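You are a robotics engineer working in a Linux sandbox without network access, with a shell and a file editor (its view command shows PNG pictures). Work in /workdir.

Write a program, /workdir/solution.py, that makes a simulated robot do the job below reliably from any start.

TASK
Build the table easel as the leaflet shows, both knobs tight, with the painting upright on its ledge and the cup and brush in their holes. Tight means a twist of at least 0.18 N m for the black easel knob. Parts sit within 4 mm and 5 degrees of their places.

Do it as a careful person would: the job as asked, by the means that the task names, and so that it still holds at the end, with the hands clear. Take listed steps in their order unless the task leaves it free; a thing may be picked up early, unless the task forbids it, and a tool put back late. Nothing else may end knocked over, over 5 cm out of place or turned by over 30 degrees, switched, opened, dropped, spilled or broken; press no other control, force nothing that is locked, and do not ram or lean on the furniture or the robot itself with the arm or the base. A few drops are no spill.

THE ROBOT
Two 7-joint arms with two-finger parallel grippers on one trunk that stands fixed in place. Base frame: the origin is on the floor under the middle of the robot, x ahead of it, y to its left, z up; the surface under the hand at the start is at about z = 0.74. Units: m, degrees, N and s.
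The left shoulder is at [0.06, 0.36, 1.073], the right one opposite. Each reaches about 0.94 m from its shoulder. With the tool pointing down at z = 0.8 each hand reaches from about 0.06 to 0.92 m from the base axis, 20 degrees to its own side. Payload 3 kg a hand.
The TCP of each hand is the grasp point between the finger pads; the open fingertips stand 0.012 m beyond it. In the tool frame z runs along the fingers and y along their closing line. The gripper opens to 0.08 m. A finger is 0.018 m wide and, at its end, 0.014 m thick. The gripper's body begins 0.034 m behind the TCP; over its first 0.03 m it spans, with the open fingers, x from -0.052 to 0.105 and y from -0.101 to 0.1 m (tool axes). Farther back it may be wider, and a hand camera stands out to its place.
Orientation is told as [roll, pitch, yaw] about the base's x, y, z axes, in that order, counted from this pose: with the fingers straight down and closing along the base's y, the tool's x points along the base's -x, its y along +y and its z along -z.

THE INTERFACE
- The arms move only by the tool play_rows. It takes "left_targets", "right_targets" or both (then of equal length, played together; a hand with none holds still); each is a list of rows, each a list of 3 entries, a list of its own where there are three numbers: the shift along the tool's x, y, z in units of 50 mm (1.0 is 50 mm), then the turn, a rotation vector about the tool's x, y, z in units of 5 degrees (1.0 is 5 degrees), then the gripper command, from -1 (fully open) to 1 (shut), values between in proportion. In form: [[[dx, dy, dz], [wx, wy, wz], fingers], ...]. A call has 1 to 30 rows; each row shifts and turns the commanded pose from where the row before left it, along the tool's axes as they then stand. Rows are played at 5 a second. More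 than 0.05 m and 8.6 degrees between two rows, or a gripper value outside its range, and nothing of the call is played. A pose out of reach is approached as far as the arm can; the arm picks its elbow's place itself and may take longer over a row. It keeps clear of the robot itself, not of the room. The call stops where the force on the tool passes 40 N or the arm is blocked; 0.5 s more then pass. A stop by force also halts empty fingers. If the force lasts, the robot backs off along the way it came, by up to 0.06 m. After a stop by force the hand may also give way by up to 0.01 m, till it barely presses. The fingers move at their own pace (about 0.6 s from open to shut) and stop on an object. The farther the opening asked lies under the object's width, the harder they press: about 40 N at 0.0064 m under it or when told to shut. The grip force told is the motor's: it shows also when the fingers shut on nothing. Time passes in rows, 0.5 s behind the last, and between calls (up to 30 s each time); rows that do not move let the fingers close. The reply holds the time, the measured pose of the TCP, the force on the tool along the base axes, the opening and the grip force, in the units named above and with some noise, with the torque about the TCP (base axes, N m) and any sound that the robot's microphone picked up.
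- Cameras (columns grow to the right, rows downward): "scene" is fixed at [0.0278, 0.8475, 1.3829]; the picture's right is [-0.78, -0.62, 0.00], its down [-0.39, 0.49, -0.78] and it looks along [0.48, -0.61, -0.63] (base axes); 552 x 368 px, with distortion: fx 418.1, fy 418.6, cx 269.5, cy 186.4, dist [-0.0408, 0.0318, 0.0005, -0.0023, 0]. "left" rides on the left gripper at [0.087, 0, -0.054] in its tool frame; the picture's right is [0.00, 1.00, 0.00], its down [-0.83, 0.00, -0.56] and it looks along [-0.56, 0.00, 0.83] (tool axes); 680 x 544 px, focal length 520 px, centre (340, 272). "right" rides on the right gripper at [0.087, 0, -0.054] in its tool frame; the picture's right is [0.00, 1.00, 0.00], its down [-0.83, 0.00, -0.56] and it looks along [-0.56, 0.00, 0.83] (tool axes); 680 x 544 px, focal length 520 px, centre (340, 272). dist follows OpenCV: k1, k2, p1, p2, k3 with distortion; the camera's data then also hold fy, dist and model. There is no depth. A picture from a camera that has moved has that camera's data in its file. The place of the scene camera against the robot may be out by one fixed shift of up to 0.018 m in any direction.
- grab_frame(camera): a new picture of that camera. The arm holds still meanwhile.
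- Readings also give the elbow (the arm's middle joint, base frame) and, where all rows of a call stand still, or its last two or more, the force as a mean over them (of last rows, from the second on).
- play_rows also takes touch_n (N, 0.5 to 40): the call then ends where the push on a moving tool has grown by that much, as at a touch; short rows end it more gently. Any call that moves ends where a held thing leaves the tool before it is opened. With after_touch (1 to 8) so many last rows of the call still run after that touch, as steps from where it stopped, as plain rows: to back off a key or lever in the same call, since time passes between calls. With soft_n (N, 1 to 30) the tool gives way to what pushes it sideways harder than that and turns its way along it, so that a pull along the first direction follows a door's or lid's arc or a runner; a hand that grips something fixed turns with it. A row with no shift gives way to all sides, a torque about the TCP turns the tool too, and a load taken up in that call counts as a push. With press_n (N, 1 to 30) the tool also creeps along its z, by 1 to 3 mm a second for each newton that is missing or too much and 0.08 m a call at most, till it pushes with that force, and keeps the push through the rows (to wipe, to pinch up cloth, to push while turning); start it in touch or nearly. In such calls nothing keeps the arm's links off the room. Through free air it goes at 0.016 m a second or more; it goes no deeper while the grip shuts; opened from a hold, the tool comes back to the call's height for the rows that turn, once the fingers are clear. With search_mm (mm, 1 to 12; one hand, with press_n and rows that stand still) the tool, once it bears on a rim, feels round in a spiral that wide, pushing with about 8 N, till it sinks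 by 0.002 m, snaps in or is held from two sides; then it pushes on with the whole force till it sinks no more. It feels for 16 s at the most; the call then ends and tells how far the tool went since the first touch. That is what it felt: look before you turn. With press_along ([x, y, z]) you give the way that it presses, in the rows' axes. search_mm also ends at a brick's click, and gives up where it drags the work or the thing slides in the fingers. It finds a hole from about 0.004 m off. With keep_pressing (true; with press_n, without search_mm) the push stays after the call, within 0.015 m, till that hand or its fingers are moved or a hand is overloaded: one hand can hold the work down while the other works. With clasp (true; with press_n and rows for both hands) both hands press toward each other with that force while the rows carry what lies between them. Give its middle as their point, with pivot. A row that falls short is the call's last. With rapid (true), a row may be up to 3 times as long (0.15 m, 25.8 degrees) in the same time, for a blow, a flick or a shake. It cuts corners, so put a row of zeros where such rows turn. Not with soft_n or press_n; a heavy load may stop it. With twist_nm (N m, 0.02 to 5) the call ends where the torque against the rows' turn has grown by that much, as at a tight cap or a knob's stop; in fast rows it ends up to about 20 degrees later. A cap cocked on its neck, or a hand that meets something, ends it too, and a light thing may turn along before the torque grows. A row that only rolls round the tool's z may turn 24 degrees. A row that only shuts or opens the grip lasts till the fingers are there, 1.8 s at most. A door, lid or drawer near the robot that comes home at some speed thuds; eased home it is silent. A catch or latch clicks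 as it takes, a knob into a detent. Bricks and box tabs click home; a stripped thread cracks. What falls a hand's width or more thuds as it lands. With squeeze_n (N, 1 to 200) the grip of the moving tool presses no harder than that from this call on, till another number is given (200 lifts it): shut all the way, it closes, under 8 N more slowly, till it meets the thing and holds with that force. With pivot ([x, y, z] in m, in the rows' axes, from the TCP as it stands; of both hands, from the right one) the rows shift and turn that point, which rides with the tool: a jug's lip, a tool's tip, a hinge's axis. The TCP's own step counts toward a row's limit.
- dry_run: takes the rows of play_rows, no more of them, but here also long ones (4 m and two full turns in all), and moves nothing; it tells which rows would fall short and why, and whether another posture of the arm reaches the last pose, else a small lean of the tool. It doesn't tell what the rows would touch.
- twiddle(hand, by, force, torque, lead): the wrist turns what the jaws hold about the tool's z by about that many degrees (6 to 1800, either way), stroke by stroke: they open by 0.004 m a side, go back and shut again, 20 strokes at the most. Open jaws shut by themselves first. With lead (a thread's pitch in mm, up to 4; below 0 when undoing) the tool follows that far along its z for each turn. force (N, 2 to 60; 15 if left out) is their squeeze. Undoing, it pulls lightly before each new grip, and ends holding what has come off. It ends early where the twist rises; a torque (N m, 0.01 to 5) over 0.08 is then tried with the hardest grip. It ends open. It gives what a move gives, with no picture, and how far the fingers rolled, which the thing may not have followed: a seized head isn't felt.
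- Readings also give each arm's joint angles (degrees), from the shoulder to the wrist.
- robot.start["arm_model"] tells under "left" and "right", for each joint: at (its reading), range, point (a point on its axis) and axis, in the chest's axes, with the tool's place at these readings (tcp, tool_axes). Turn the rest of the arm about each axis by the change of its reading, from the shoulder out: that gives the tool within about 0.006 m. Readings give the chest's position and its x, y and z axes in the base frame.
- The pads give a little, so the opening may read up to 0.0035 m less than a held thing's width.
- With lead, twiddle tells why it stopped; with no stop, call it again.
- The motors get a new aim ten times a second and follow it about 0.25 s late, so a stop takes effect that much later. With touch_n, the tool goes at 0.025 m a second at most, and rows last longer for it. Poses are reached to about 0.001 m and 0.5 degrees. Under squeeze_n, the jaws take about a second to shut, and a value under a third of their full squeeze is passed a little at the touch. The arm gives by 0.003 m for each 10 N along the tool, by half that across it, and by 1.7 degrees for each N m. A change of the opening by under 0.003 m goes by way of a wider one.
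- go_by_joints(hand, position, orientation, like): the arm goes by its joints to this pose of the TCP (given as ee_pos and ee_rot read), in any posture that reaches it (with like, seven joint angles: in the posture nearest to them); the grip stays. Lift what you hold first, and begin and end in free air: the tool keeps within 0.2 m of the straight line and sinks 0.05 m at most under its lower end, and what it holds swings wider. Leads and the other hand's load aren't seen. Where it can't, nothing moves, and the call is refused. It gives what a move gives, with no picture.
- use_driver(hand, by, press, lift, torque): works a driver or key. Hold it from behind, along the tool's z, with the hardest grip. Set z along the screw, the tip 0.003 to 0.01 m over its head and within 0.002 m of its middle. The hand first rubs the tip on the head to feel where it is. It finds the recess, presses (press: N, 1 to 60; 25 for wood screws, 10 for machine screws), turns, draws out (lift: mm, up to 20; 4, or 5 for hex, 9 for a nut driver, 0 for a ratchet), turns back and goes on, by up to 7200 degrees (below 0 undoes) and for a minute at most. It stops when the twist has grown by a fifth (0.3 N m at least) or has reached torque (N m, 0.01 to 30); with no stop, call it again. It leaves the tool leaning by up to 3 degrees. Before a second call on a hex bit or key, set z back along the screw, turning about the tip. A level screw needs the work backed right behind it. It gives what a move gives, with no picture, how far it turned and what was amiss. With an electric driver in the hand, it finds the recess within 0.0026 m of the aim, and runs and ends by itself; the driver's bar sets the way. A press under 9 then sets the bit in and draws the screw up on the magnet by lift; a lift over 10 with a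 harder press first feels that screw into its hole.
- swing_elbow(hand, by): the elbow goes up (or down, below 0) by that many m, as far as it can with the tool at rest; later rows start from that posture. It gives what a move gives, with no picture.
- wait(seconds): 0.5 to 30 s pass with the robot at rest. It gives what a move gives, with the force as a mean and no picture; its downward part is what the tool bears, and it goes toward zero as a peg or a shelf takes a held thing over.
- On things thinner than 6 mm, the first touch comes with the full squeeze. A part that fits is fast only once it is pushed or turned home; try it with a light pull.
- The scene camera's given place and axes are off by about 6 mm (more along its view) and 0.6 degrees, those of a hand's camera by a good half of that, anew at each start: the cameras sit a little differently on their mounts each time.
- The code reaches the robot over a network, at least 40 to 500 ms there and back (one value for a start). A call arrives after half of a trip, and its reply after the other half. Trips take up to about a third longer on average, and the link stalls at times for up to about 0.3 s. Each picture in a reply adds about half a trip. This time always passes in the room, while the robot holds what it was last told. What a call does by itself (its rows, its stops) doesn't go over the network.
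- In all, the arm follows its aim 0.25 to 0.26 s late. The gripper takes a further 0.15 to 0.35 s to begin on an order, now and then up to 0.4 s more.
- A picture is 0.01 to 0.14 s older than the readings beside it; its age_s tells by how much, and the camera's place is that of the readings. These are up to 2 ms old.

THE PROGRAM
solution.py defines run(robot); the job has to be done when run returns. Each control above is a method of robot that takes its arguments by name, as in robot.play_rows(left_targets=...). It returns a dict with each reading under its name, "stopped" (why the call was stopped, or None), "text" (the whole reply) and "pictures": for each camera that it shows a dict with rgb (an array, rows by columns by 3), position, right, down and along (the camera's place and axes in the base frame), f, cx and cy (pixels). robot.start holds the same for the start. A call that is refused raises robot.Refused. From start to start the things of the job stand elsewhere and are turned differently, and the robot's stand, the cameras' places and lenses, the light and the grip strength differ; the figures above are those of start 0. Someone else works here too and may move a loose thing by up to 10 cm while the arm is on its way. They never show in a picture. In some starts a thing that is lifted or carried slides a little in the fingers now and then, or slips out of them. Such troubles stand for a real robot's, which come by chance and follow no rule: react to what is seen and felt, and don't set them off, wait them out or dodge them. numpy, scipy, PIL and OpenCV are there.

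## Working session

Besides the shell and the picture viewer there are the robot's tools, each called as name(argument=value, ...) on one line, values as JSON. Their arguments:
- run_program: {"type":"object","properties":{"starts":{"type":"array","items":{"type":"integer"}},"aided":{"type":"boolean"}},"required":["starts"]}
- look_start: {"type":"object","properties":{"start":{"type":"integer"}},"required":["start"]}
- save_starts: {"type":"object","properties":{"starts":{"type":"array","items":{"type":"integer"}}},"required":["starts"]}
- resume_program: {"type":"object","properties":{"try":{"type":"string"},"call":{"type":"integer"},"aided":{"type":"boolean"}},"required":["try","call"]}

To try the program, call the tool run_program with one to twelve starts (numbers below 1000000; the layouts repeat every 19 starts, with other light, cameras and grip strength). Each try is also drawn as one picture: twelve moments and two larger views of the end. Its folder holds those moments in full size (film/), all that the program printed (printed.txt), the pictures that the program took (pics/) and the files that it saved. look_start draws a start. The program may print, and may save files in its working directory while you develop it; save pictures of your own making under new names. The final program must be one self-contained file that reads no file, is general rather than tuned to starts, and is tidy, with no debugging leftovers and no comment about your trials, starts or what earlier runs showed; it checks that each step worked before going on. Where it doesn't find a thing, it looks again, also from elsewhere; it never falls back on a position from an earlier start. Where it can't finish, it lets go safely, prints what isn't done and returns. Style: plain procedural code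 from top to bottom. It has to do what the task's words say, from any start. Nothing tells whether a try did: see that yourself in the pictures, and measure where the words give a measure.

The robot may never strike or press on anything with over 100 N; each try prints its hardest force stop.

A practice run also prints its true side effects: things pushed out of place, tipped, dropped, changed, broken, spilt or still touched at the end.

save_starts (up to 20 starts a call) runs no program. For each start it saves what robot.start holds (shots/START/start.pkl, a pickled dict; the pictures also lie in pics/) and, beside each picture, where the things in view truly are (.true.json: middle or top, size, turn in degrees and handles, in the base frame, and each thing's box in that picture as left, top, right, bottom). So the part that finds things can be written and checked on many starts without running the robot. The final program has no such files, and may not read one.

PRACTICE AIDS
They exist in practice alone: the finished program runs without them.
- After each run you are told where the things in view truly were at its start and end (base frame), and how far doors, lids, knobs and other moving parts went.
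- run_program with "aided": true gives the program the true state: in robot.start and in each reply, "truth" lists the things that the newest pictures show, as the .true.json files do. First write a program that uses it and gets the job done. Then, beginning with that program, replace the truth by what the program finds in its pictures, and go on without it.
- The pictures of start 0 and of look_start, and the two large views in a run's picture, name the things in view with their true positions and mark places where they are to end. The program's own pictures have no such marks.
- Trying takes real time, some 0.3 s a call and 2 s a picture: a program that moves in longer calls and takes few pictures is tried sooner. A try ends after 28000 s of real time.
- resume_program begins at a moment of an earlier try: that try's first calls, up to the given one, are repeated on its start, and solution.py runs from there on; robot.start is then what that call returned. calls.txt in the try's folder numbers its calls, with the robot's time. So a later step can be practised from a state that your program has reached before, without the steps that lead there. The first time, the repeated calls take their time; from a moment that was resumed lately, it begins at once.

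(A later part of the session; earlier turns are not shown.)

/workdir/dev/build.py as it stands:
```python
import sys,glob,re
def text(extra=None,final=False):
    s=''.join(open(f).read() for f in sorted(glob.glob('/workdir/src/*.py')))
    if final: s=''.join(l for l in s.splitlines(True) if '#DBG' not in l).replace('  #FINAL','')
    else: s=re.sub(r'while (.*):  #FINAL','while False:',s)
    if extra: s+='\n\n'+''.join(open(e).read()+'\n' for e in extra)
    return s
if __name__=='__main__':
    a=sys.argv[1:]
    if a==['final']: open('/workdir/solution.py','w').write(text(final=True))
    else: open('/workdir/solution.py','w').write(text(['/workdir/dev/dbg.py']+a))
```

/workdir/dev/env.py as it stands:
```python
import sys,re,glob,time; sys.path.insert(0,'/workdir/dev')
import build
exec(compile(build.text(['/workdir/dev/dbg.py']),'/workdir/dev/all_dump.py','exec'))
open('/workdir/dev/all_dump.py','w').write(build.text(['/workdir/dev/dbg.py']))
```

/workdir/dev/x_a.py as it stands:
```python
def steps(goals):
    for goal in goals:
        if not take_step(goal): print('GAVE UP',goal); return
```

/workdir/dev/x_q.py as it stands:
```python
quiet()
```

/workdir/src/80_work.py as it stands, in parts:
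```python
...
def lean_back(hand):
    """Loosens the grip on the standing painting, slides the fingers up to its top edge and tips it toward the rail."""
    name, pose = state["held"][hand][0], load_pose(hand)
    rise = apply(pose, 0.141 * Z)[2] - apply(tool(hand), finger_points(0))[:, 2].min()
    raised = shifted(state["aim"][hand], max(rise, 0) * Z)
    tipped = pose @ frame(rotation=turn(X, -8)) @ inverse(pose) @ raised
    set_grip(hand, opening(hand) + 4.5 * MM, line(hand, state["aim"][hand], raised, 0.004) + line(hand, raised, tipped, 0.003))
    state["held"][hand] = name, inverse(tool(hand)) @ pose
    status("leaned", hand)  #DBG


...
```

```bash
cd /workdir; cat dev/t_find.py | head -40; du -sh runs/* | sort -h | tail -3; ls runs/045_start38 | sed 's/[0-9]\+/N/' | sort | uniq -c; du -sh runs/045_start38/pics runs/045_start38/film
```

```text
from env import *
import os,ast
def events(pat):
    out=[]
    for f in sorted(glob.glob('/workdir/runs/%s/dev.txt'%pat)):
        d=os.path.dirname(f); ck=None; seen=set()
        for l in open(f):
            m=re.match(r'== call (\d+)',l)
            if m: ck=int(m[1])
            m=re.match(r'    find (\D+(?: \d)?) (\d\.\d\d) (\[[^\]]*\]|None) (\[.*\]) (\[[\d, ]*\])$',l.rstrip())
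            if m and ck and m[1]!='base' and len(ast.literal_eval(m[5])):
                out.append((d,ck,m[1],float(m[2]),m[3],ast.literal_eval(m[4]),ast.literal_eval(m[5])))
    return out
def setup_event(e):
    d,ck,name,val,old,truth,ids=e
    restore(None,d+'/c%04d.pkl'%ck); views=[loadv(d+'/v%03d.pkl'%i,True) for i in ids]
    state['poses']=dict(views[0]['poses']); state['tried']={}; state['missing'].add(name)
    return views
if __name__=='__main__':
    E=events(sys.argv[1]); only=[int(a) for a in sys.argv[2:] if a.isdigit()]; kinds=[a for a in sys.argv[2:] if not a.isdigit()]
    ims=[]; last=None
    for k,e in enumerate(E):
        d,ck,name,val,old,truth,ids=e; kind=kind_of(name)
        key=(d,name,len(ids)>3,str(truth)[:14]); 
        if only and k not in only or kinds and kind not in kinds or not only and key in [(x[0],x[2],len(x[6])>3,str(x[5])[:14]) for x in E[:k]]: continue
        views=setup_event(e); t=time.time()
        pose,value=search_fallen(name,views); t=time.time()-t
        mid=apply(pose,SHAPES[kind]['middle']) if pose is not None else np.zeros(3)
        err=min([(np.linalg.norm(mid-c)*1000,tl,c) for c,y,tl in truth] or [(-1,0,0)])
        c=max(DBG['cands'],key=lambda c:max(c[0],0)**.5*c[1])
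        print(k,d[-11:],name,len(ids),'val %.2f (ev %.2f q %.2f)'%(value,*c[:2]),(mid*1000).round(),'tilt %.0f'%(np.degrees(np.arccos(pose[2,2])) if pose is not None else 0),'| err %.0f tilt %d'%err[:2],'| old %.2f  %.1fs'%(val,t),flush=True)
        if pose is not None:
            known=parts_now([name,*state['missing']]); v=max(views,key=lambda v:len(visible_edges(v,[(kind,pose)],known)[0]))
            im=draw(v,[(kind,pose)],known,crop=True,size=260); cv2.putText(im,'%d %.2f'%(k,value),(3,16),0,0.6,(0,255,255),2); ims.append(im)
    sheet(ims,7,'/workdir/dev/a.png')
295M	runs/044_start24
303M	runs/044_start34
320M	runs/044_start22
      1 calls.txt
      1 dev.txt
     60 fN.jpg
     60 fN.pkl
      1 log.txt
      1 printed.txt
      1 solution.py
      1 survey.txt
      1 texts.txt
     98 vN.pkldu: cannot access 'runs/045_start38/pics': No such file or directory
du: cannot access 'runs/045_start38/film': No such file or directory
```

```bash
cd /workdir; for d in runs/0[0-3]* runs/04[0-4]*; do rm -f $d/v[0-9]*.pkl $d/f[0-9]*.jpg $d/f[0-9]*.pkl; done; rm -f runs/045*/f[0-9]*.jpg; du -sh runs; sed -i 's/0.141 \* Z/0.142 * Z/' src/80_work.py; python3 dev/build.py dev/x_a.py dev/x_q.py; python3 -m py_compile solution.py; cp -r src src_c16
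```

```text
3.6G	runs
```

run_program(starts=[93,96,103,95,98,64,66,67,70,72,62,73], aided=true)

```text
start 93: the program ran to its end; ended at 2533 s after 1403 calls; force stops 0; side effects: none; picture: runs/053_start93/film.png
truly, at the start (base frame, m): easel base middle [0.531, 0.146, 0.753], turned -18.0 degrees; easel upright middle [0.512, 0.554, 0.762], turned 7.0 degrees; easel brace middle [0.555, -0.23, 0.77], turned -90.0 degrees; red ledge peg middle [0.474, -0.074, 0.753], turned 0.0 degrees; easel upright middle [0.51, 0.503, 0.762], turned 7.0 degrees; easel brace middle [0.555, -0.275, 0.77], turned -90.0 degrees; red ledge peg middle [0.474, -0.156, 0.753], turned -180.0 degrees; easel ledge middle [0.504, 0.425, 0.769], turned 178.0 degrees; easel slat middle [0.53, -0.115, 0.765], turned -90.0 degrees; easel slat middle [0.575, -0.115, 0.765], turned -90.0 degrees; easel slat middle [0.62, -0.115, 0.765], turned -90.0 degrees; easel top rail middle [0.427, 0.342, 0.758], turned 6.0 degrees; flower painting middle [0.67, -0.115, 0.821], turned -90.0 degrees; teal dipper middle [0.46, -0.256, 0.763], turned 178.0 degrees; purple brush middle [0.66, -0.26, 0.823], turned -90.0 degrees; black easel knob middle [0.402, -0.109, 0.753], turned 73.0 degrees
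truly, at the end (base frame, m): easel base middle [0.531, 0.146, 0.753], turned -18.0 degrees; easel upright middle [0.619, 0.14, 0.854], turned 160.0 degrees; easel brace middle [0.469, 0.227, 0.776], turned -18.0 degrees; red ledge peg middle [0.447, 0.198, 0.802], turned 72.0 degrees; easel upright middle [0.458, 0.194, 0.854], turned -20.0 degrees; easel brace middle [0.63, 0.174, 0.776], turned -18.0 degrees; red ledge peg middle [0.629, 0.137, 0.802], turned -110.0 degrees; easel ledge middle [0.534, 0.155, 0.825], turned -18.0 degrees; easel slat middle [0.538, 0.167, 0.842], turned -18.0 degrees; easel slat middle [0.537, 0.167, 0.92], turned -18.0 degrees; easel slat middle [0.537, 0.167, 0.881], turned -18.0 degrees; easel top rail middle [0.538, 0.168, 0.95], turned -18.0 degrees; flower painting middle [0.53, 0.144, 0.896], turned -19.0 degrees; teal dipper middle [0.589, 0.065, 0.773], turned 54.0 degrees; purple brush middle [0.422, 0.117, 0.823], turned 27.0 degrees; black easel knob middle [0.456, 0.194, 0.963], turned 110.0 degrees
The easel is built.

start 96: the program ran to its end; ended at 2401 s after 1424 calls; force stops 0; side effects: none; picture: runs/053_start96/film.png
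truly, at the start (base frame, m): easel base middle [0.559, 0.178, 0.753], turned 1.0 degrees; easel upright middle [0.624, 0.606, 0.762], turned 10.0 degrees; easel brace middle [0.655, -0.18, 0.77], turned -90.0 degrees; red ledge peg middle [0.574, -0.024, 0.753], turned 0.0 degrees; easel upright middle [0.622, 0.554, 0.762], turned 10.0 degrees; easel brace middle [0.655, -0.225, 0.77], turned -90.0 degrees; red ledge peg middle [0.574, -0.106, 0.753], turned -180.0 degrees; easel ledge middle [0.615, 0.477, 0.769], turned 178.0 degrees; easel slat middle [0.63, -0.065, 0.765], turned -90.0 degrees; easel slat middle [0.675, -0.065, 0.765], turned -90.0 degrees; easel slat middle [0.72, -0.065, 0.765], turned -90.0 degrees; easel top rail middle [0.634, 0.337, 0.751], turned -2.0 degrees; flower painting middle [0.77, -0.065, 0.821], turned -90.0 degrees; teal dipper middle [0.5, -0.169, 0.763], turned 71.0 degrees; purple brush middle [0.76, -0.21, 0.823], turned -90.0 degrees; black easel knob middle [0.581, -0.242, 0.753], turned 22.0 degrees
truly, at the end (base frame, m): easel base middle [0.559, 0.178, 0.753], turned 1.0 degrees; easel upright middle [0.474, 0.199, 0.854], turned 0.0 degrees; easel brace middle [0.643, 0.236, 0.776], turned 1.0 degrees; red ledge peg middle [0.457, 0.2, 0.801], turned 90.0 degrees; easel upright middle [0.644, 0.201, 0.854], turned 179.0 degrees; easel brace middle [0.473, 0.235, 0.776], turned 1.0 degrees; red ledge peg middle [0.729, 0.151, 0.747], turned 136.0 degrees; easel ledge middle [0.56, 0.187, 0.82], turned 1.0 degrees; easel slat middle [0.559, 0.2, 0.839], turned 1.0 degrees; easel slat middle [0.558, 0.199, 0.917], turned 1.0 degrees; easel slat middle [0.559, 0.2, 0.878], turned 1.0 degrees; easel top rail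 middle [0.56, 0.2, 0.95], turned 1.0 degrees; flower painting middle [0.772, -0.065, 0.821], turned -90.0 degrees; teal dipper middle [0.502, -0.169, 0.763], turned 71.0 degrees; purple brush middle [0.762, -0.21, 0.823], turned -90.0 degrees; black easel knob middle [0.647, 0.201, 0.963], turned 148.0 degrees
Not done: peg left, peg right, painting placed, brush placed, cup placed

start 103: the program ran to its end; ended at 2320 s after 1338 calls; force stops 0; side effects: none; picture: runs/053_start103/film.png
truly, at the start (base frame, m): easel base middle [0.489, 0.207, 0.753], turned 5.0 degrees; easel upright middle [0.527, 0.648, 0.762], turned 5.0 degrees; easel brace middle [0.555, -0.13, 0.77], turned -90.0 degrees; red ledge peg middle [0.474, 0.026, 0.753], turned 0.0 degrees; easel upright middle [0.524, 0.596, 0.762], turned 5.0 degrees; easel brace middle [0.555, -0.175, 0.77], turned -90.0 degrees; red ledge peg middle [0.474, -0.056, 0.753], turned -180.0 degrees; easel ledge middle [0.448, 0.512, 0.769], turned 168.0 degrees; easel slat middle [0.53, -0.015, 0.765], turned -90.0 degrees; easel slat middle [0.575, -0.015, 0.765], turned -90.0 degrees; easel slat middle [0.62, -0.015, 0.765], turned -90.0 degrees; easel top rail middle [0.512, 0.428, 0.758], turned -3.0 degrees; flower painting middle [0.67, -0.015, 0.821], turned -90.0 degrees; teal dipper middle [0.537, -0.262, 0.757], turned 37.0 degrees; purple brush middle [0.66, -0.16, 0.823], turned -90.0 degrees; black easel knob middle [0.418, -0.216, 0.75], turned -127.0 degrees
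truly, at the end (base frame, m): easel base middle [0.517, 0.211, 0.753], turned 5.0 degrees; easel upright middle [0.6, 0.241, 0.855], turned -176.0 degrees; easel brace middle [0.427, 0.261, 0.776], turned 5.0 degrees; red ledge peg middle [0.419, 0.225, 0.802], turned 95.0 degrees; easel upright middle [0.43, 0.225, 0.854], turned 4.0 degrees; easel brace middle [0.596, 0.276, 0.776], turned 5.0 degrees; red ledge peg middle [0.611, 0.242, 0.802], turned 95.0 degrees; easel ledge middle [0.516, 0.221, 0.825], turned 5.0 degrees; easel slat middle [0.515, 0.233, 0.842], turned 5.0 degrees; easel slat middle [0.514, 0.233, 0.92], turned -175.0 degrees; easel slat middle [0.515, 0.233, 0.881], turned 5.0 degrees; easel top rail middle [0.515, 0.234, 0.95], turned 5.0 degrees; flower painting middle [0.516, 0.208, 0.895], turned 5.0 degrees; teal dipper middle [0.602, 0.16, 0.773], turned 40.0 degrees; purple brush middle [0.428, 0.141, 0.823], turned -39.0 degrees; black easel knob middle [0.602, 0.241, 0.963], turned -134.0 degrees
The easel is built.

start 95: the program ran to its end; ended at 2374 s after 1276 calls; force stops 0; side effects: none; picture: runs/053_start95/film.png
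truly, at the start (base frame, m): easel base middle [0.592, 0.234, 0.753], turned -89.0 degrees; easel upright middle [0.518, 0.648, 0.762], turned -1.0 degrees; easel brace middle [0.555, -0.13, 0.77], turned -90.0 degrees; red ledge peg middle [0.474, 0.026, 0.753], turned 0.0 degrees; easel upright middle [0.515, 0.596, 0.762], turned -1.0 degrees; easel brace middle [0.555, -0.175, 0.77], turned -90.0 degrees; red ledge peg middle [0.474, -0.056, 0.753], turned -180.0 degrees; easel ledge middle [0.607, 0.501, 0.768], turned -178.0 degrees; easel slat middle [0.53, -0.015, 0.765], turned -90.0 degrees; easel slat middle [0.575, -0.015, 0.765], turned -90.0 degrees; easel slat middle [0.62, -0.015, 0.765], turned -90.0 degrees; easel top rail middle [0.503, 0.428, 0.758], turned -3.0 degrees; flower painting middle [0.67, -0.015, 0.821], turned -90.0 degrees; teal dipper middle [0.466, -0.174, 0.763], turned -108.0 degrees; purple brush middle [0.66, -0.16, 0.823], turned -90.0 degrees; black easel knob middle [0.344, -0.06, 0.747], turned 90.0 degrees
truly, at the end (base frame, m): easel base middle [0.588, 0.253, 0.753], turned -89.0 degrees; easel upright middle [0.611, 0.169, 0.854], turned 90.0 degrees; easel brace middle [0.647, 0.17, 0.776], turned -89.0 degrees; easel upright middle [0.608, 0.338, 0.854], turned -90.0 degrees; easel brace middle [0.643, 0.34, 0.776], turned -89.0 degrees; red ledge peg middle [0.607, 0.35, 0.802], turned -166.0 degrees; easel ledge middle [0.597, 0.254, 0.825], turned -89.0 degrees; easel slat middle [0.609, 0.254, 0.842], turned 91.0 degrees; easel slat middle [0.609, 0.254, 0.881], turned 91.0 degrees; easel slat middle [0.609, 0.254, 0.92], turned 91.0 degrees; easel top rail middle [0.61, 0.254, 0.95], turned -89.0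 degrees; flower painting middle [0.584, 0.252, 0.895], turned -89.0 degrees; teal dipper middle [0.53, 0.173, 0.773], turned 54.0 degrees; purple brush middle [0.524, 0.347, 0.823], turned -89.0 degrees; black easel knob middle [0.608, 0.34, 0.963], turned -41.0 degrees
The easel is built.

start 98: the program ran to its end; ended at 3366 s after 1622 calls; force stops 0; side effects: none; picture: runs/053_start98/film.png
truly, at the start (base frame, m): easel base middle [0.548, 0.237, 0.753], turned -84.0 degrees; easel upright middle [0.449, 0.657, 0.762], turned 30.0 degrees; easel brace middle [0.513, -0.132, 0.77], turned -88.0 degrees; red ledge peg middle [0.426, 0.02, 0.753], turned 2.0 degrees; easel upright middle [0.451, 0.605, 0.762], turned 30.0 degrees; easel brace middle [0.514, -0.177, 0.77], turned -88.0 degrees; easel ledge middle [0.425, 0.753, 0.762], turned 164.0 degrees; easel slat middle [0.483, -0.019, 0.765], turned -88.0 degrees; easel slat middle [0.528, -0.017, 0.765], turned -88.0 degrees; easel slat middle [0.573, -0.015, 0.765], turned -88.0 degrees; easel top rail middle [0.453, 0.437, 0.758], turned 2.0 degrees; flower painting middle [0.623, -0.013, 0.821], turned -88.0 degrees; teal dipper middle [0.45, -0.141, 0.763], turned 132.0 degrees; purple brush middle [0.619, -0.158, 0.823], turned -88.0 degrees; black easel knob middle [0.392, 0.214, 0.747], turned -18.0 degrees; black easel knob middle [0.413, 0.123, 0.747], turned 72.0 degrees
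truly, at the end (base frame, m): easel base middle [0.487, 0.242, 0.753], turned -85.0 degrees; easel upright middle [0.516, 0.16, 0.854], turned 94.0 degrees; easel brace middle [0.552, 0.164, 0.776], turned -85.0 degrees; red ledge peg middle [0.518, 0.149, 0.801], turned -174.0 degrees; easel upright middle [0.5, 0.329, 0.854], turned -85.0 degrees; easel brace middle [0.536, 0.332, 0.776], turned -85.0 degrees; easel ledge middle [0.496, 0.244, 0.825], turned -85.0 degrees; easel slat middle [0.508, 0.245, 0.842], turned -85.0 degrees; easel slat middle [0.508, 0.245, 0.881], turned -84.0 degrees; easel slat middle [0.508, 0.245, 0.92], turned -84.0 degrees; easel top rail middle [0.509, 0.244, 0.95], turned 96.0 degrees; flower painting middle [0.484, 0.241, 0.895], turned -84.0 degrees; teal dipper middle [0.435, 0.157, 0.773], turned -12.0 degrees; purple brush middle [0.417, 0.331, 0.823], turned 142.0 degrees; black easel knob middle [0.516, 0.158, 0.963], turned 87.0 degrees; black easel knob middle [0.5, 0.331, 0.963], turned -39.0 degrees
The easel is built.

start 64: the program ran to its end; ended at 3212 s after 2348 calls; force stops 0; side effects: none; picture: runs/053_start64/film.png
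truly, at the start (base frame, m): easel base middle [0.656, 0.13, 0.753], turned -85.0 degrees; easel upright middle [0.546, 0.548, 0.762], turned 11.0 degrees; easel brace middle [0.605, -0.23, 0.77], turned -90.0 degrees; red ledge peg middle [0.524, -0.074, 0.753], turned 0.0 degrees; easel upright middle [0.548, 0.496, 0.762], turned 11.0 degrees; easel brace middle [0.605, -0.275, 0.77], turned -90.0 degrees; red ledge peg middle [0.524, -0.156, 0.753], turned -180.0 degrees; easel ledge middle [0.583, 0.423, 0.769], turned 8.0 degrees; easel slat middle [0.58, -0.115, 0.765], turned -90.0 degrees; easel slat middle [0.625, -0.115, 0.765], turned -90.0 degrees; easel slat middle [0.67, -0.115, 0.765], turned -90.0 degrees; easel top rail middle [0.551, 0.328, 0.758], turned 2.0 degrees; flower painting middle [0.72, -0.115, 0.821], turned -90.0 degrees; teal dipper middle [0.869, -0.158, 0.757], turned -45.0 degrees; purple brush middle [0.71, -0.26, 0.823], turned -90.0 degrees; black easel knob middle [0.717, -0.21, 0.753], turned 165.0 degrees
truly, at the end (base frame, m): easel base middle [0.597, 0.133, 0.753], turned -85.0 degrees; easel upright middle [0.61, 0.22, 0.855], turned -85.0 degrees; easel upright middle [0.626, 0.048, 0.855], turned 95.0 degrees; red ledge peg middle [0.611, 0.263, 0.76], turned -104.0 degrees; easel ledge middle [0.606, 0.133, 0.815], turned -85.0 degrees; easel slat middle [0.618, 0.135, 0.839], turned -84.0 degrees; easel slat middle [0.618, 0.134, 0.878], turned -85.0 degrees; easel slat middle [0.616, 0.136, 0.917], turned 95.0 degrees; easel top rail middle [0.459, -0.229, 0.756], turned 120.0 degrees; flower painting middle [0.72, -0.115, 0.821], turned -90.0 degrees; teal dipper middle [0.869, -0.158, 0.757], turned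 -45.0 degrees; purple brush middle [0.71, -0.26, 0.823], turned -90.0 degrees; black easel knob middle [0.717, -0.21, 0.753], turned 165.0 degrees; black easel knob middle [0.544, -0.283, 0.753], turned -170.0 degrees
Not done: rail placed, knob left, peg left, peg right, knob right, painting placed, brush placed, cup placed

start 66: the program ran to its end; ended at 3279 s after 1355 calls; force stops 0; side effects: none; picture: runs/053_start66/film.png
truly, at the start (base frame, m): easel base middle [0.592, 0.148, 0.753], turned -94.0 degrees; easel upright middle [0.528, 0.552, 0.762], turned 15.0 degrees; easel brace middle [0.555, -0.23, 0.77], turned -90.0 degrees; red ledge peg middle [0.474, -0.074, 0.753], turned 0.0 degrees; easel upright middle [0.528, 0.5, 0.762], turned 15.0 degrees; easel brace middle [0.555, -0.275, 0.77], turned -90.0 degrees; red ledge peg middle [0.474, -0.156, 0.753], turned -180.0 degrees; easel ledge middle [0.376, 0.134, 0.757], turned -96.0 degrees; easel slat middle [0.53, -0.115, 0.765], turned -90.0 degrees; easel slat middle [0.575, -0.115, 0.765], turned -90.0 degrees; easel slat middle [0.62, -0.115, 0.765], turned -90.0 degrees; easel top rail middle [0.657, 0.384, 0.756], turned 128.0 degrees; flower painting middle [0.67, -0.115, 0.821], turned -90.0 degrees; teal dipper middle [0.346, -0.078, 0.757], turned -42.0 degrees; purple brush middle [0.66, -0.26, 0.823], turned -90.0 degrees; black easel knob middle [0.435, -0.15, 0.753], turned -120.0 degrees
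truly, at the end (base frame, m): easel base middle [0.557, 0.156, 0.753], turned -94.0 degrees; easel upright middle [0.585, 0.239, 0.855], turned -95.0 degrees; easel brace middle [0.62, 0.236, 0.776], turned -94.0 degrees; red ledge peg middle [0.572, 0.054, 0.801], turned -178.0 degrees; easel upright middle [0.572, 0.069, 0.855], turned 86.0 degrees; easel brace middle [0.608, 0.067, 0.776], turned -94.0 degrees; red ledge peg middle [0.654, 0.331, 0.753], turned 31.0 degrees; easel ledge middle [0.566, 0.155, 0.82], turned -94.0 degrees; easel slat middle [0.579, 0.154, 0.839], turned -94.0 degrees; easel slat middle [0.578, 0.155, 0.917], turned 86.0 degrees; easel slat middle [0.578, 0.154, 0.878], turned -94.0 degrees; easel top rail middle [0.578, 0.154, 0.95], turned 86.0 degrees; flower painting middle [0.67, -0.115, 0.821], turned -90.0 degrees; teal dipper middle [0.346, -0.078, 0.757], turned -42.0 degrees; purple brush middle [0.66, -0.26, 0.823], turned -90.0 degrees; black easel knob middle [0.433, -0.151, 0.753], turned -120.0 degrees
GAVE UP knob left
Not done: peg left, peg right, knob right, painting placed, brush placed, cup placed, knob left

start 67: the program ran to its end; ended at 2845 s after 1375 calls; force stops 0; side effects: none; picture: runs/053_start67/film.png
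truly, at the start (base frame, m): easel base middle [0.389, 0.031, 0.753], turned -85.0 degrees; easel upright middle [0.488, 0.454, 0.762], turned 29.0 degrees; easel brace middle [0.505, -0.33, 0.77], turned -90.0 degrees; red ledge peg middle [0.424, -0.174, 0.753], turned 0.0 degrees; easel upright middle [0.498, 0.403, 0.762], turned 29.0 degrees; easel brace middle [0.505, -0.375, 0.77], turned -90.0 degrees; red ledge peg middle [0.424, -0.256, 0.753], turned -180.0 degrees; easel ledge middle [0.51, 0.326, 0.769], turned -169.0 degrees; easel slat middle [0.48, -0.215, 0.765], turned -90.0 degrees; easel slat middle [0.525, -0.215, 0.765], turned -90.0 degrees; easel slat middle [0.57, -0.215, 0.765], turned -90.0 degrees; easel top rail middle [0.612, 0.042, 0.746], turned -62.0 degrees; flower painting middle [0.62, -0.215, 0.821], turned -90.0 degrees; teal dipper middle [0.707, -0.34, 0.757], turned 94.0 degrees; purple brush middle [0.61, -0.36, 0.823], turned -90.0 degrees; black easel knob middle [0.407, -0.503, 0.747], turned -77.0 degrees
truly, at the end (base frame, m): easel base middle [0.39, 0.031, 0.753], turned -85.0 degrees; easel upright middle [0.404, 0.118, 0.854], turned -87.0 degrees; easel brace middle [0.44, 0.121, 0.776], turned -85.0 degrees; red ledge peg middle [0.42, -0.062, 0.802], turned -177.0 degrees; easel upright middle [0.419, -0.051, 0.854], turned 93.0 degrees; easel brace middle [0.454, -0.049, 0.776], turned -85.0 degrees; red ledge peg middle [0.404, 0.129, 0.802], turned -6.0 degrees; easel ledge middle [0.399, 0.032, 0.825], turned -85.0 degrees; easel slat middle [0.412, 0.033, 0.842], turned -85.0 degrees; easel slat middle [0.411, 0.033, 0.881], turned -85.0 degrees; easel slat middle [0.411, 0.034, 0.92], turned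 95.0 degrees; easel top rail middle [0.412, 0.032, 0.95], turned -85.0 degrees; flower painting middle [0.387, 0.031, 0.895], turned -85.0 degrees; teal dipper middle [0.338, -0.053, 0.773], turned 38.0 degrees; purple brush middle [0.319, 0.12, 0.823], turned -10.0 degrees; black easel knob middle [0.419, -0.053, 0.963], turned -120.0 degrees
The easel is built.

start 70: the program ran to its end; ended at 2255 s after 1258 calls; force stops 0; side effects: none; picture: runs/053_start70/film.png
truly, at the start (base frame, m): easel base middle [0.639, 0.198, 0.753], turned 173.0 degrees; easel upright middle [0.618, 0.603, 0.762], turned 3.0 degrees; easel brace middle [0.605, -0.18, 0.77], turned -90.0 degrees; red ledge peg middle [0.524, -0.024, 0.753], turned 0.0 degrees; easel upright middle [0.616, 0.551, 0.762], turned 3.0 degrees; easel brace middle [0.605, -0.225, 0.77], turned -90.0 degrees; red ledge peg middle [0.524, -0.106, 0.753], turned -180.0 degrees; easel ledge middle [0.576, 0.465, 0.769], turned -179.0 degrees; easel slat middle [0.58, -0.065, 0.765], turned -90.0 degrees; easel slat middle [0.625, -0.065, 0.765], turned -90.0 degrees; easel slat middle [0.67, -0.065, 0.765], turned -90.0 degrees; easel top rail middle [0.606, 0.383, 0.758], turned -2.0 degrees; flower painting middle [0.72, -0.065, 0.821], turned -90.0 degrees; teal dipper middle [0.509, -0.328, 0.757], turned 111.0 degrees; purple brush middle [0.71, -0.21, 0.823], turned -90.0 degrees; black easel knob middle [0.448, 0.306, 0.747], turned 56.0 degrees
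truly, at the end (base frame, m): easel base middle [0.601, 0.21, 0.753], turned 172.0 degrees; easel upright middle [0.514, 0.199, 0.854], turned -9.0 degrees; red ledge peg middle [0.503, 0.201, 0.802], turned 84.0 degrees; easel upright middle [0.682, 0.177, 0.854], turned 171.0 degrees; easel brace middle [0.508, 0.164, 0.776], turned 172.0 degrees; easel ledge middle [0.6, 0.2, 0.825], turned 172.0 degrees; easel slat middle [0.598, 0.188, 0.842], turned -7.0 degrees; easel slat middle [0.598, 0.188, 0.881], turned 173.0 degrees; easel slat middle [0.598, 0.188, 0.92], turned -7.0 degrees; easel top rail middle [0.597, 0.187, 0.95], turned 172.0 degrees; flower painting middle [0.601, 0.212, 0.896], turned 172.0 degrees; teal dipper middle [0.53, 0.279, 0.773], turned 29.0 degrees; purple brush middle [0.703, 0.259, 0.823], turned -171.0 degrees; black easel knob middle [0.512, 0.2, 0.963], turned -48.0 degrees; black easel knob middle [0.684, 0.177, 0.963], turned -49.0 degrees
The easel is built.

start 72: the program ran to its end; ended at 2411 s after 1312 calls; force stops 1, the hardest at 42 N; side effects: none; picture: runs/053_start72/film.png
truly, at the start (base frame, m): easel base middle [0.642, 0.14, 0.753], turned -104.0 degrees; easel upright middle [0.578, 0.552, 0.762], turned 10.0 degrees; easel brace middle [0.605, -0.23, 0.77], turned -90.0 degrees; red ledge peg middle [0.524, -0.074, 0.753], turned 0.0 degrees; easel upright middle [0.578, 0.5, 0.762], turned 10.0 degrees; easel brace middle [0.605, -0.275, 0.77], turned -90.0 degrees; red ledge peg middle [0.524, -0.156, 0.753], turned -180.0 degrees; easel ledge middle [0.532, 0.417, 0.769], turned -13.0 degrees; easel slat middle [0.58, -0.115, 0.765], turned -90.0 degrees; easel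 slat middle [0.625, -0.115, 0.765], turned -90.0 degrees; easel slat middle [0.67, -0.115, 0.765], turned -90.0 degrees; easel top rail middle [0.575, 0.332, 0.758], turned 0.0 degrees; flower painting middle [0.72, -0.115, 0.821], turned -90.0 degrees; teal dipper middle [0.454, -0.085, 0.763], turned -123.0 degrees; purple brush middle [0.71, -0.26, 0.823], turned -90.0 degrees; black easel knob middle [0.592, -0.357, 0.747], turned -114.0 degrees
truly, at the end (base frame, m): easel base middle [0.581, 0.149, 0.753], turned -104.0 degrees; easel upright middle [0.581, 0.061, 0.854], turned 74.0 degrees; easel brace middle [0.657, 0.217, 0.776], turned -104.0 degrees; easel upright middle [0.623, 0.227, 0.854], turned -106.0 degrees; red ledge peg middle [0.625, 0.238, 0.802], turned 177.0 degrees; easel ledge middle [0.59, 0.147, 0.825], turned -104.0 degrees; easel slat middle [0.602, 0.144, 0.842], turned 76.0 degrees; easel slat middle [0.602, 0.145, 0.881], turned 76.0 degrees; easel slat middle [0.602, 0.145, 0.92], turned 76.0 degrees; easel top rail middle [0.603, 0.144, 0.95], turned 76.0 degrees; flower painting middle [0.578, 0.149, 0.895], turned -104.0 degrees; teal dipper middle [0.504, 0.086, 0.773], turned 103.0 degrees; purple brush middle [0.544, 0.256, 0.823], turned -44.0 degrees; black easel knob middle [0.581, 0.059, 0.963], turned 180.0 degrees; black easel knob middle [0.623, 0.229, 0.963], turned 170.0 degrees
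The easel is built.

start 62: the program ran to its end; ended at 2525 s after 1361 calls; force stops 0; side effects: none; picture: runs/053_start62/film.png
truly, at the start (base frame, m): easel base middle [0.533, 0.145, 0.753], turned 25.0 degrees; easel upright middle [0.535, 0.558, 0.762], turned 12.0 degrees; easel brace middle [0.555, -0.23, 0.77], turned -90.0 degrees; red ledge peg middle [0.474, -0.074, 0.753], turned 0.0 degrees; easel upright middle [0.539, 0.506, 0.762], turned 12.0 degrees; easel brace middle [0.555, -0.275, 0.77], turned -90.0 degrees; red ledge peg middle [0.474, -0.156, 0.753], turned -180.0 degrees; easel ledge middle [0.542, 0.428, 0.769], turned -175.0 degrees; easel slat middle [0.53, -0.115, 0.765], turned -90.0 degrees; easel slat middle [0.575, -0.115, 0.765], turned -90.0 degrees; easel slat middle [0.62, -0.115, 0.765], turned -90.0 degrees; easel top rail middle [0.6, 0.347, 0.758], turned 3.0 degrees; flower painting middle [0.67, -0.115, 0.821], turned -90.0 degrees; teal dipper middle [0.736, -0.142, 0.757], turned -88.0 degrees; purple brush middle [0.66, -0.26, 0.823], turned -90.0 degrees; black easel knob middle [0.649, -0.401, 0.747], turned -24.0 degrees
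truly, at the end (base frame, m): easel base middle [0.533, 0.145, 0.753], turned 25.0 degrees; easel upright middle [0.601, 0.2, 0.854], turned -157.0 degrees; easel brace middle [0.431, 0.161, 0.776], turned 25.0 degrees; red ledge peg middle [0.611, 0.204, 0.802], turned 108.0 degrees; easel upright middle [0.447, 0.129, 0.854], turned 23.0 degrees; easel brace middle [0.587, 0.232, 0.776], turned 25.0 degrees; easel ledge middle [0.529, 0.153, 0.825], turned 25.0 degrees; easel slat middle [0.524, 0.165, 0.842], turned 25.0 degrees; easel slat middle [0.524, 0.164, 0.881], turned 25.0 degrees; easel slat middle [0.524, 0.164, 0.92], turned 25.0 degrees; easel top rail middle [0.524, 0.166, 0.95], turned -155.0 degrees; flower painting middle [0.536, 0.143, 0.895], turned 25.0 degrees; teal dipper middle [0.63, 0.124, 0.773], turned -49.0 degrees; purple brush middle [0.473, 0.049, 0.823], turned 70.0 degrees; black easel knob middle [0.445, 0.128, 0.963], turned -142.0 degrees; black easel knob middle [0.602, 0.201, 0.963], turned 88.0 degrees
The easel is built.

start 73: the program ran to its end; ended at 2302 s after 1254 calls; force stops 0; side effects: none; picture: runs/053_start73/film.png
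truly, at the start (base frame, m): easel base middle [0.535, 0.18, 0.753], turned 2.0 degrees; easel upright middle [0.468, 0.595, 0.762], turned 21.0 degrees; easel brace middle [0.516, -0.182, 0.77], turned -85.0 degrees; red ledge peg middle [0.422, -0.034, 0.753], turned 5.0 degrees; easel upright middle [0.479, 0.544, 0.762], turned 21.0 degrees; easel brace middle [0.52, -0.227, 0.77], turned -85.0 degrees; red ledge peg middle [0.429, -0.115, 0.753], turned -175.0 degrees; easel ledge middle [0.494, 0.468, 0.769], turned -167.0 degrees; easel slat middle [0.481, -0.07, 0.765], turned -85.0 degrees; easel slat middle [0.526, -0.066, 0.765], turned -85.0 degrees; easel slat middle [0.571, -0.062, 0.765], turned -85.0 degrees; easel top rail middle [0.514, 0.38, 0.758], turned 13.0 degrees; flower painting middle [0.62, -0.058, 0.821], turned -85.0 degrees; teal dipper middle [0.618, -0.153, 0.763], turned 10.0 degrees; purple brush middle [0.623, -0.203, 0.823], turned -85.0 degrees; black easel knob middle [0.391, -0.151, 0.753], turned 109.0 degrees
truly, at the end (base frame, m): easel base middle [0.535, 0.18, 0.753], turned 2.0 degrees; easel upright middle [0.619, 0.205, 0.854], turned -180.0 degrees; easel brace middle [0.619, 0.24, 0.776], turned 2.0 degrees; easel upright middle [0.45, 0.199, 0.854], turned 1.0 degrees; easel brace middle [0.449, 0.235, 0.776], turned 2.0 degrees; red ledge peg middle [0.631, 0.205, 0.802], turned 96.0 degrees; easel ledge middle [0.535, 0.19, 0.825], turned 2.0 degrees; easel slat middle [0.535, 0.202, 0.842], turned 2.0 degrees; easel slat middle [0.534, 0.202, 0.881], turned 2.0 degrees; easel slat middle [0.534, 0.202, 0.92], turned 2.0 degrees; easel top rail middle [0.535, 0.203, 0.95], turned 2.0 degrees; flower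 painting middle [0.537, 0.177, 0.895], turned 2.0 degrees; teal dipper middle [0.617, 0.124, 0.773], turned -48.0 degrees; purple brush middle [0.442, 0.116, 0.823], turned -37.0 degrees; black easel knob middle [0.621, 0.205, 0.963], turned 154.0 degrees; black easel knob middle [0.448, 0.199, 0.963], turned 154.0 degrees
The easel is built.
```

```bash
cd /workdir/runs; for s in 96 64 66; do echo "#### $s"; grep -E "^[a-zA-Z=]" 053_start$s/dev.txt | cut -c1-90 | sed 's/ cpu=.*//' | awk '{printf "%s | ", $0} END {print ""}' | sed 's/== call //g'; done; for s in 93 103 95 98 67 70 72 62 73; do echo "#### $s"; grep -E "^[a-zA-Z]" 053_start$s/dev.txt | cut -c1-90; done
```

```text
#### 96
65 survey t=112 | 90 done base t=173 | 114 relay upright right t=213 | 169 done upright right t=302 | 198 relay upright left t=349 | 245 done upright left t=424 | 273 relay brace left t=477 | 325 done brace left t=578 | 353 relay brace right t=630 | 407 done brace right t=731 | 470 done peg left t=831 | 548 done peg right t=947 | 621 done ledge placed t=1050 | 681 done slat low t=1148 | 707 relay slat middle t=1194 | 769 done slat middle t=1295 | 794 relay slat high t=1336 | 861 done slat high t=1437 | rail placed: the rail does not go in | 1068 trouble t=1659 | 1114 done rail placed t=1717 | 1156 caught t=1786 | 1178 done knob left t=1888 | 1193 done peg left t=1919 | 1212 done peg right t=1960 | 1260 caught t=2035 | 1285 done knob right t=2141 | peg left: the peg does not sit in its place | 1334 trouble t=2238 | peg left: no grip suits the peg | 1347 trouble t=2259 | peg left: no grip suits the peg | 1359 trouble t=2286 | peg left: no grip suits the peg | 1379 trouble t=2324 | peg left: no grip suits the peg | 1399 trouble t=2356 | peg left: no grip suits the peg | 1419 trouble t=2389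 | Not done: peg left, peg right, painting placed, brush placed, cup placed | 
#### 64
59 survey t=103 | 78 done base t=171 | 105 relay upright left t=222 | 149 done upright left t=292 | 184 relay upright right t=344 | 233 done upright right t=424 | 266 relay brace left t=478 | 320 done brace left t=572 | 354 relay brace right t=630 | 409 done brace right t=730 | 470 done peg left t=825 | 501 relay peg right t=876 | 564 done peg right t=975 | ledge placed: the ledge does not go in | 646 trouble t=1080 | 704 done ledge placed t=1160 | 761 done slat low t=1260 | 792 relay slat middle t=1321 | 862 done slat middle t=1436 | 895 relay slat high t=1502 | 976 done slat high t=1622 | rail placed: the rail does not go in | 1174 trouble t=1847 | rail placed: the rail does not go in | 1211 trouble t=1890 | rail placed: the rail slipped out of the fingers | 1213 trouble t=1895 | rail placed: the rail does not go in | 1433 trouble t=2152 | rail placed: the rail does not go in | 1620 trouble t=2348 | rail placed: the rail does not go in | 1862 trouble t=2628 | rail placed: the rail does not go in | 2106 trouble t=2915 | rail placed: the rail does not go in | 2334 trouble t=3184 | Not done: rail placed, knob left, peg left, peg right, knob right, painting placed, brush  | 
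#### 66
63 survey t=129 | 81 done base t=175 | upright left: the upright is not where it was | 95 trouble t=210 | 146 done upright left t=315 | 170 relay upright right t=359 | 218 done upright right t=448 | 246 relay brace left t=500 | 296 done brace left t=595 | 325 relay brace right t=654 | 375 done brace right t=740 | 433 done peg left t=852 | 461 relay peg right t=909 | 521 done peg right t=1009 | ledge placed: the ledge does not go in | 584 trouble t=1115 | 633 done ledge placed t=1190 | 698 done slat low t=1314 | 724 relay slat middle t=1374 | 796 done slat middle t=1506 | 830 relay slat high t=1577 | 897 done slat high t=1680 | 952 done rail placed t=1778 | 992 caught t=1845 | knob left: the knob does not get tight | 1017 trouble t=2048 | knob left: the knob does not get tight | 1042 trouble t=2210 | knob left: the knob does not get tight | 1075 trouble t=2386 | knob left: the knob does not get tight | 1110 trouble t=2565 | knob left: the knob does not get tight | 1145 trouble t=2787 | GAVE UP knob left | peg left: the peg is not where it was | 1184 trouble t=2886 | peg left: no grip suits the peg | 1213 trouble t=2956 | peg left: no grip suits the peg | 1242 trouble t=3026 | peg left: no grip suits the peg | 1278 trouble t=3111 | peg left: no grip suits the peg | 1314 trouble t=3192 | peg left: no grip suits the peg | 1351 trouble t=3271 | Not done: peg left, peg right, knob right, painting placed, brush placed, cup placed, knob | 
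#### 93
brush placed: the brush does not sit in its place
The easel is built.
#### 103
The easel is built.
#### 95
slat middle: the slat slipped out of the fingers
The easel is built.
#### 98
base: the knob is not where it was
brush placed: the brush does not sit in its place
brush placed: the brush does not sit in its place
The easel is built.
#### 67
The easel is built.
#### 70
The easel is built.
#### 72
knob left: the knob has slid in the fingers
The easel is built.
#### 62
brace left: the brace slipped out of the fingers
knob left: the knob is not where it was
The easel is built.
#### 73
The easel is built.
```

```bash
cd /workdir/runs; show(){ awk -v a="call $2 " -v b="call $3 " 'index($0,a){p=1} p{print} index($0,b){if(p) exit}' 053_start$1/dev.txt | grep -v "anchor\|view \|swing" | cut -c1-${4:-170}; }; show 96 407 621 | grep -v "hop\|last look"; echo ......; show 96 1114 1334
```

```text
== call 407 done brace right t=731 cpu=123 real=854 rss=254
    look_at peg 1 0.87 [ 0.2   0.27 -0.22 -0.   -0.12  0.78]
  plan 3.7 peg 1 right [  9.9   0.  -18.7   0.  -62.    0. ]  drop 0
    pick peg 1 width 12.6 [-0.01  0.59  0.11  0.3   0.34  0.  ] dz 0.2 2.5 0.0
    ERR peg left [-2.2  0.7 -0.1] [-0.5  1.1  0.5]
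    refit upright left 0.99 [ 0.06 -0.26 -0.   -0.29 -0.37  0.28]
    load peg 1 0.91 [ 3.05 -0.03  1.08 -0.27 -3.14  0.44] 64 64 65 64
    ERR peg left [ 0.3 -0.5  0.1] [ 0.6 -0.1  0.5]
    slide [-100.21   23.68   62.68   89.23  -59.92   91.  ] F [ 0.19 -1.   -0.1 ] T [-0.03 -0.02 -0.04] w12.6 
    home [-93.02  25.06  63.33  89.48 -59.98  90.84] F [-3.3  -0.68 -0.2 ] T [-0.01  0.07 -0.01] w12.6 
    pushed 5 [-92.73  25.06  63.3   89.67 -59.95  90.67] F [-5.21 -1.07 -0.4 ] T [-0.02  0.06 -0.01] w12.6 
    TRUE peg left [0.4  1.67 0.  ] yaw 91.0 tilt 93 base err [ 1.26 -0.63 -0.4 ]
    seat 0.9 mm 1.1 deg 0.89 0.89 [ 0.27 -0.63 -0.47 -0.65  0.84 -0.01]
== call 470 done peg left t=831 cpu=133 real=935 rss=254
    look_at peg 2 0.86 [-0.26 -1.49 -0.45  0.04  1.86  2.39]
  plan 3.6 peg 2 left [ 10.    0.  -16.6   0.  -70.    0. ]  drop 0
    pick peg 2 width 12.3 [ 0.17  0.47 -0.16  0.43 -0.25 -0.24] dz 0.5 3.5 0.0
    ERR peg right [ 0.2 -0.4  0.2] [-0.1  0.1  0.5]
    RESYNC right 0.006526190990171803 0.27434985555476177
    refit upright right 0.99 [ 0.31 -0.3  -0.    0.51  0.13 -0.27]
    load peg 2 0.95 [ 0.1   0.57  0.03  0.06  0.22 -0.21] 60 43 62 64
    ERR peg right [0.2 0.6 0.2] [0.5 0.7 0.5]
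    slide [ 97.73  21.82  63.13  90.18 -60.13 -91.01] F [0.11 0.9  0.6 ] T [ 0.02 -0.01 -0.04] w12.3 
    home [ 92.94  22.06  63.13  90.18 -60.13 -91.01] F [ 1.1   0.09 -1.2 ] T [ 0.01 -0.02  0.  ] w12.3 
    pushed 5 [ 92.38  22.05  63.44  90.8  -60.17 -91.53] F [ 5.2  -0.15 -0.8 ] T [-0.   -0.16 -0.04] w12.3 
    TRUE peg right [ 0.39 -0.68  0.  ] yaw 98.0 tilt 93 base err [ 0.27 -0.43 -0.8 ]
    seat 0.3 mm 2.2 deg 0.90 0.90 [ 0.26 -0.3   0.53 -1.68  1.57 -0.02]
== call 548 done peg right t=947 cpu=144 real=1029 rss=254
    look_at ledge 0.95 [ 0.39  0.2   0.42  0.38 -0.13 -0.07]
  plan 1.0 ledge left [  0.  -43.   25.8 180.    0.    0. ]  drop 0
    pick ledge width 5.5 [ 0.18  0.1   0.08 -0.12  0.02 -0.08] dz 0.0 9.75 0.0
    ERR ledge placed [-0.2  0.4  1.1] [-0.4  0.5  0.5] [-0.3  0.1  0.5]
    refit upright left 0.99 [-0.08 -0.18 -0.   -0.47 -0.34  0.1 ]
    refit upright right 0.97 [ 0.22 -0.43 -0.    0.62  0.11 -0.37]
    load ledge 0.93 [-0.48 -0.28 -0.13 -0.66 -0.12  0.06] 470 463 382 82
    ERR ledge placed [-1.   0.3  0.6] [-0.1 -0.3  0.5] [ 0.2 -0.1  0.5]
    slide [-0.29 25.64 71.33  0.03  0.12  0.37] F [ 0.2 -0.5 -1.1] T [-0.07  0.03  0.02] w5.5 
    home [-0.96 23.74 68.63  0.03  0.02  0.37] F [ 0.3 -0.4 -0.1] T [-0.   -0.01  0.04] w5.5 STOP
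    TRUE ledge placed [ 0.17  0.5  -1.  ] yaw 0.0 tilt 3 base err [ 0.89 -0.25 -0.74]
    seat 1.8 mm 0.9 deg 0.94 0.94 [-0.66  2.44 -0.27 -0.85 -0.22  0.03]
== call 621 done ledge placed t=1050 cpu=156 real=1138 rss=254
......
== call 1114 done rail placed t=1717 cpu=265 real=2053 rss=254
    look_at knob 1 0.98 [ 1.92  1.31  0.48 -0.67 -0.3   0.  ]
  plan 0.0 knob 1 right [  0.   0.  15. 180.   0.   0.]  drop 0
    last look 0.79 [0.61 0.27 0.18]
    pick knob 1 width 25.9 [-0.16  0.21 -0.25  0.1  -0.03 -0.  ] dz 0.2 3.75 0.0
    load knob 1 0.75 0.79 [ 0.95 -0.26 -1.02  0.02 -0.15  0.  ]
    stud 0.69 [-0.42 -0.29  0.34  0.11 -0.51 -0.46]
    ERR knob left [nan nan nan] [ 0.8 -0.1  0.9]
    stud [0. 0.] [-89.48  21.51 222.34   0.55   0.5  -70.44] F [-0.9 -0.1  0.2] T [-0.09  0.11 -0.04] w25.9 STOP
    turned [ -90.96   21.86  221.94    0.46    0.69 -174.34] F [0.7 1.1 2.7] T [ 0.13 -0.1  -0.01] w25.9 
== call 1156 caught t=1786 cpu=272 real=2129 rss=254
    stroke 87.8 [([0.583, -0.242, 0.753], 22.0, 3)]  F [ 0.1 -0.6  0.1] T [ 0.01 -0.01  0.03] w27.2 
    stroke 90.0 [([0.583, -0.242, 0.753], 22.0, 3)]  F [ 0.1 -0.  -0.3] T [-0.   -0.08  0.02] w27.0 
    stroke 89.4 [([0.583, -0.242, 0.753], 22.0, 3)]  F [0.5 0.9 0.2] T [-0.02 -0.01 -0.01] w26.7 
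    stroke 89.9 [([0.583, -0.242, 0.753], 22.0, 3)]  F [-0.5 -0.2 -1.1] T [0.05 0.03 0.02] w27.4 
    stroke 90.7 [([0.583, -0.242, 0.753], 22.0, 3)]  F [-0.6  0.1  0.3] T [-0.01  0.02  0.01] w26.8 
    stroke 89.8 [([0.583, -0.242, 0.753], 22.0, 3)]  F [0.1 0.6 0.9] T [ 0.02 -0.02 -0.02] w27.1 
    stroke 89.9 [([0.583, -0.242, 0.753], 22.0, 3)]  F [ 1.1 -0.2  0. ] T [ 0.04 -0.02 -0.02] w26.2 
    twiddle 205.0 the twist at the wrist rose to the torque asked for  F [ 0.5 -0.7  1.1] T [0.   0.03 0.01] w42.0 STOP
    twiddle 11.0 the twist at the wrist rose to the torque asked for  F [ 0.7  0.3 -0.3] T [-0.01 -0.03 -0.01] w42.0 STOP
    TRUE knob left [ 103.67 -442.35 -210.  ] yaw 21.0 tilt 3 base err [ 0.38 -1.43 -0.5 ]
    seat 3.0 mm 0.2 deg 0.95 0.95 [ 0.4   0.14  0.12 -0.23  0.05 -0.  ]
== call 1178 done knob left t=1888 cpu=276 real=2254 rss=254
    press_peg peg left right 0.5
    peg left 5.0  F [-0.7  -0.49  0.2 ] T [0.02 0.01 0.02] w0.2 STOP
    peg left 3.2  F [ 0.2 -0.   0. ] T [0.01 0.01 0.  ] w0.2 STOP
    TRUE peg left [-3.6   1.74 -1.  ] yaw 91.0 tilt 93 base err [ 0.38 -1.43 -0.5 ]
    TRUE peg left [-3.6   1.74 -1.  ] yaw 91.0 tilt 93 base err [ 1.12 -1.62 -0.84]
    seat 3.9 mm 1.2 deg 0.92 0.90 [-0.09 -1.46 -2.85 -0.91  0.83 -0.01]
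== call 1193 done peg left t=1919 cpu=280 real=2287 rss=254
    press_peg peg right left 0.6
    peg left 13.6  F [2.1  0.19 0.2 ] T [-0.02 -0.02 -0.02] w0.0 STOP
    peg left 12.3  F [ 3.5   0.09 -0.4 ] T [ 0.01 -0.03  0.  ] w0.0 STOP
    TRUE peg right [14.42  1.08 -6.  ] yaw 142.0 tilt 110 base err [ 1.12 -1.62 -0.84]
    TRUE peg right [14.42  1.08 -9.  ] yaw 150.0 tilt 120 base err [ 2.63 -2.85 -0.82]
    seat 3.8 mm 3.3 deg 0.50 0.52 [ 0.06 -0.92  2.19 -1.32  3.04 -0.02]
== call 1212 done peg right t=1960 cpu=285 real=2317 rss=254
    look_at knob 2 0.93 [ 1.66  1.25  1.36  2.13 -0.32  0.02]
  plan 1.4 knob 2 left [  0.   0.  18. 180.   0. 180.]  drop 0
    last look 0.85 [0.67 0.09 0.51]
    pick knob 2 width 26.4 [-0.12 -0.37  0.27  0.22  0.09  0.27] dz 0.4 4.0 0.0
    load knob 2 0.70 0.75 [ 0.55  0.18 -0.7  -0.13 -0.22 -0.  ]
    stud 0.58 [ 0.87 -0.62  0.68  1.2   0.31 -1.01]
    ERR knob right [0.1 0.8 1.1] [ 1.3 -0.7  0.1]
    stud [0. 0.] [ 85.51  27.2  223.75  -0.05  -1.08 -70.08] F [ 0.8  0.1 -1.7] T [ 0.04 -0.05  0.02] w26.1 STOP
    turned [  86.19   24.43  223.15    0.07   -0.88 -174.29] F [-0.2  0.3  2.6] T [0.02 0.03 0.05] w26.1 
== call 1260 caught t=2035 cpu=291 real=2398 rss=254
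    stroke -178.7 [([0.646, 0.2, 0.968], 164.0, 0)]  F [-0.51 -1.4   1.3 ] T [ 0.01 -0.01  0.02] w26.4 
    stroke -180.4 [([0.647, 0.2, 0.967], -105.0, 0)]  F [-0.  -0.4 -1. ] T [ 0.02 -0.03  0.  ] w26.7 
    stroke -179.5 [([0.647, 0.2, 0.966], -16.0, 0)]  F [-0.1  0.1  0.3] T [-0.08  0.03  0.02] w26.1 
    stroke -180.0 [([0.647, 0.2, 0.966], 75.0, 0)]  F [-0.6  0.1  0.7] T [0.05 0.01 0.04] w27.2 
    stroke -179.7 [([0.647, 0.2, 0.965], 164.0, 0)]  F [-2.1   0.61 -0.1 ] T [ 0.03 -0.03  0.05] w26.8 
    stroke -180.2 [([0.647, 0.2, 0.964], -105.0, 0)]  F [-0.9  0.5  0.8] T [ 0.11 -0.02 -0.02] w27.1 
    stroke -179.5 [([0.647, 0.2, 0.964], -15.0, 0)]  F [-0.2 -0.2  0.4] T [0.02 0.03 0.03] w26.6 
    twiddle 188.0 the twist at the wrist rose to the torque asked for  F [-0.4 -0.1 -0.5] T [-0.   -0.02  0.02] w41.7 STOP
    twiddle 2.0 the twist at the wrist rose to the torque asked for  F [-0.6 -0.1  0.3] T [0.01 0.02 0.01] w41.0 STOP
    TRUE knob right [ 1.39 -0.54 -0.  ] yaw 147.0 tilt 0 base err [ 1.45  0.07 -0.79]
    seat 3.3 mm 0.6 deg 0.87 0.87 [-0.81 -0.4   0.02 -0.55 -0.1   0.  ]
== call 1285 done knob right t=2141 cpu=296 real=2542 rss=254
    press_peg peg left right 0.5
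    peg left 7.6  F [-1.  -0.3  1.1] T [ 0.02 -0.02 -0.04] w0.2 STOP
    peg left 7.1  F [-1.3  0.4 -0. ] T [-0.02  0.01 -0.03] w0.2 STOP
    TRUE peg left [-5.6   1.78 -1.  ] yaw 89.0 tilt 94 base err [ 1.45  0.07 -0.79]
    TRUE peg left [-5.6   1.78 -1.  ] yaw 89.0 tilt 94 base err [ 1.8   0.2  -0.59]
    seat 5.9 mm 3.6 deg 0.87 0.88 0.88 [ 0.17 -0.71 -5.5  -2.79  2.06  0.  ]
    TRUE peg left [-5.6   1.78 -1.  ] yaw 89.0 tilt 94 base err [ 1.58 -0.97 -0.87]
    seat 6.3 mm 3.5 deg 0.89 0.88 0.88 [-0.02 -0.84 -5.84 -2.92  1.91 -0.04]
    press_peg peg left right 0.5
    peg left 7.0  F [-1.3  0.3  0.5] T [-0.02  0.   -0.02] w0.2 STOP
    peg left 6.6  F [-0.2  0.4  0.2] T [ 0.01 -0.   -0.01] w0.2 STOP
    TRUE peg left [-5.6   1.78 -1.  ] yaw 89.0 tilt 94 base err [ 1.58 -0.97 -0.87]
peg left: the peg does not sit in its place
== call 1334 trouble t=2238 cpu=307 real=2616 rss=254
```

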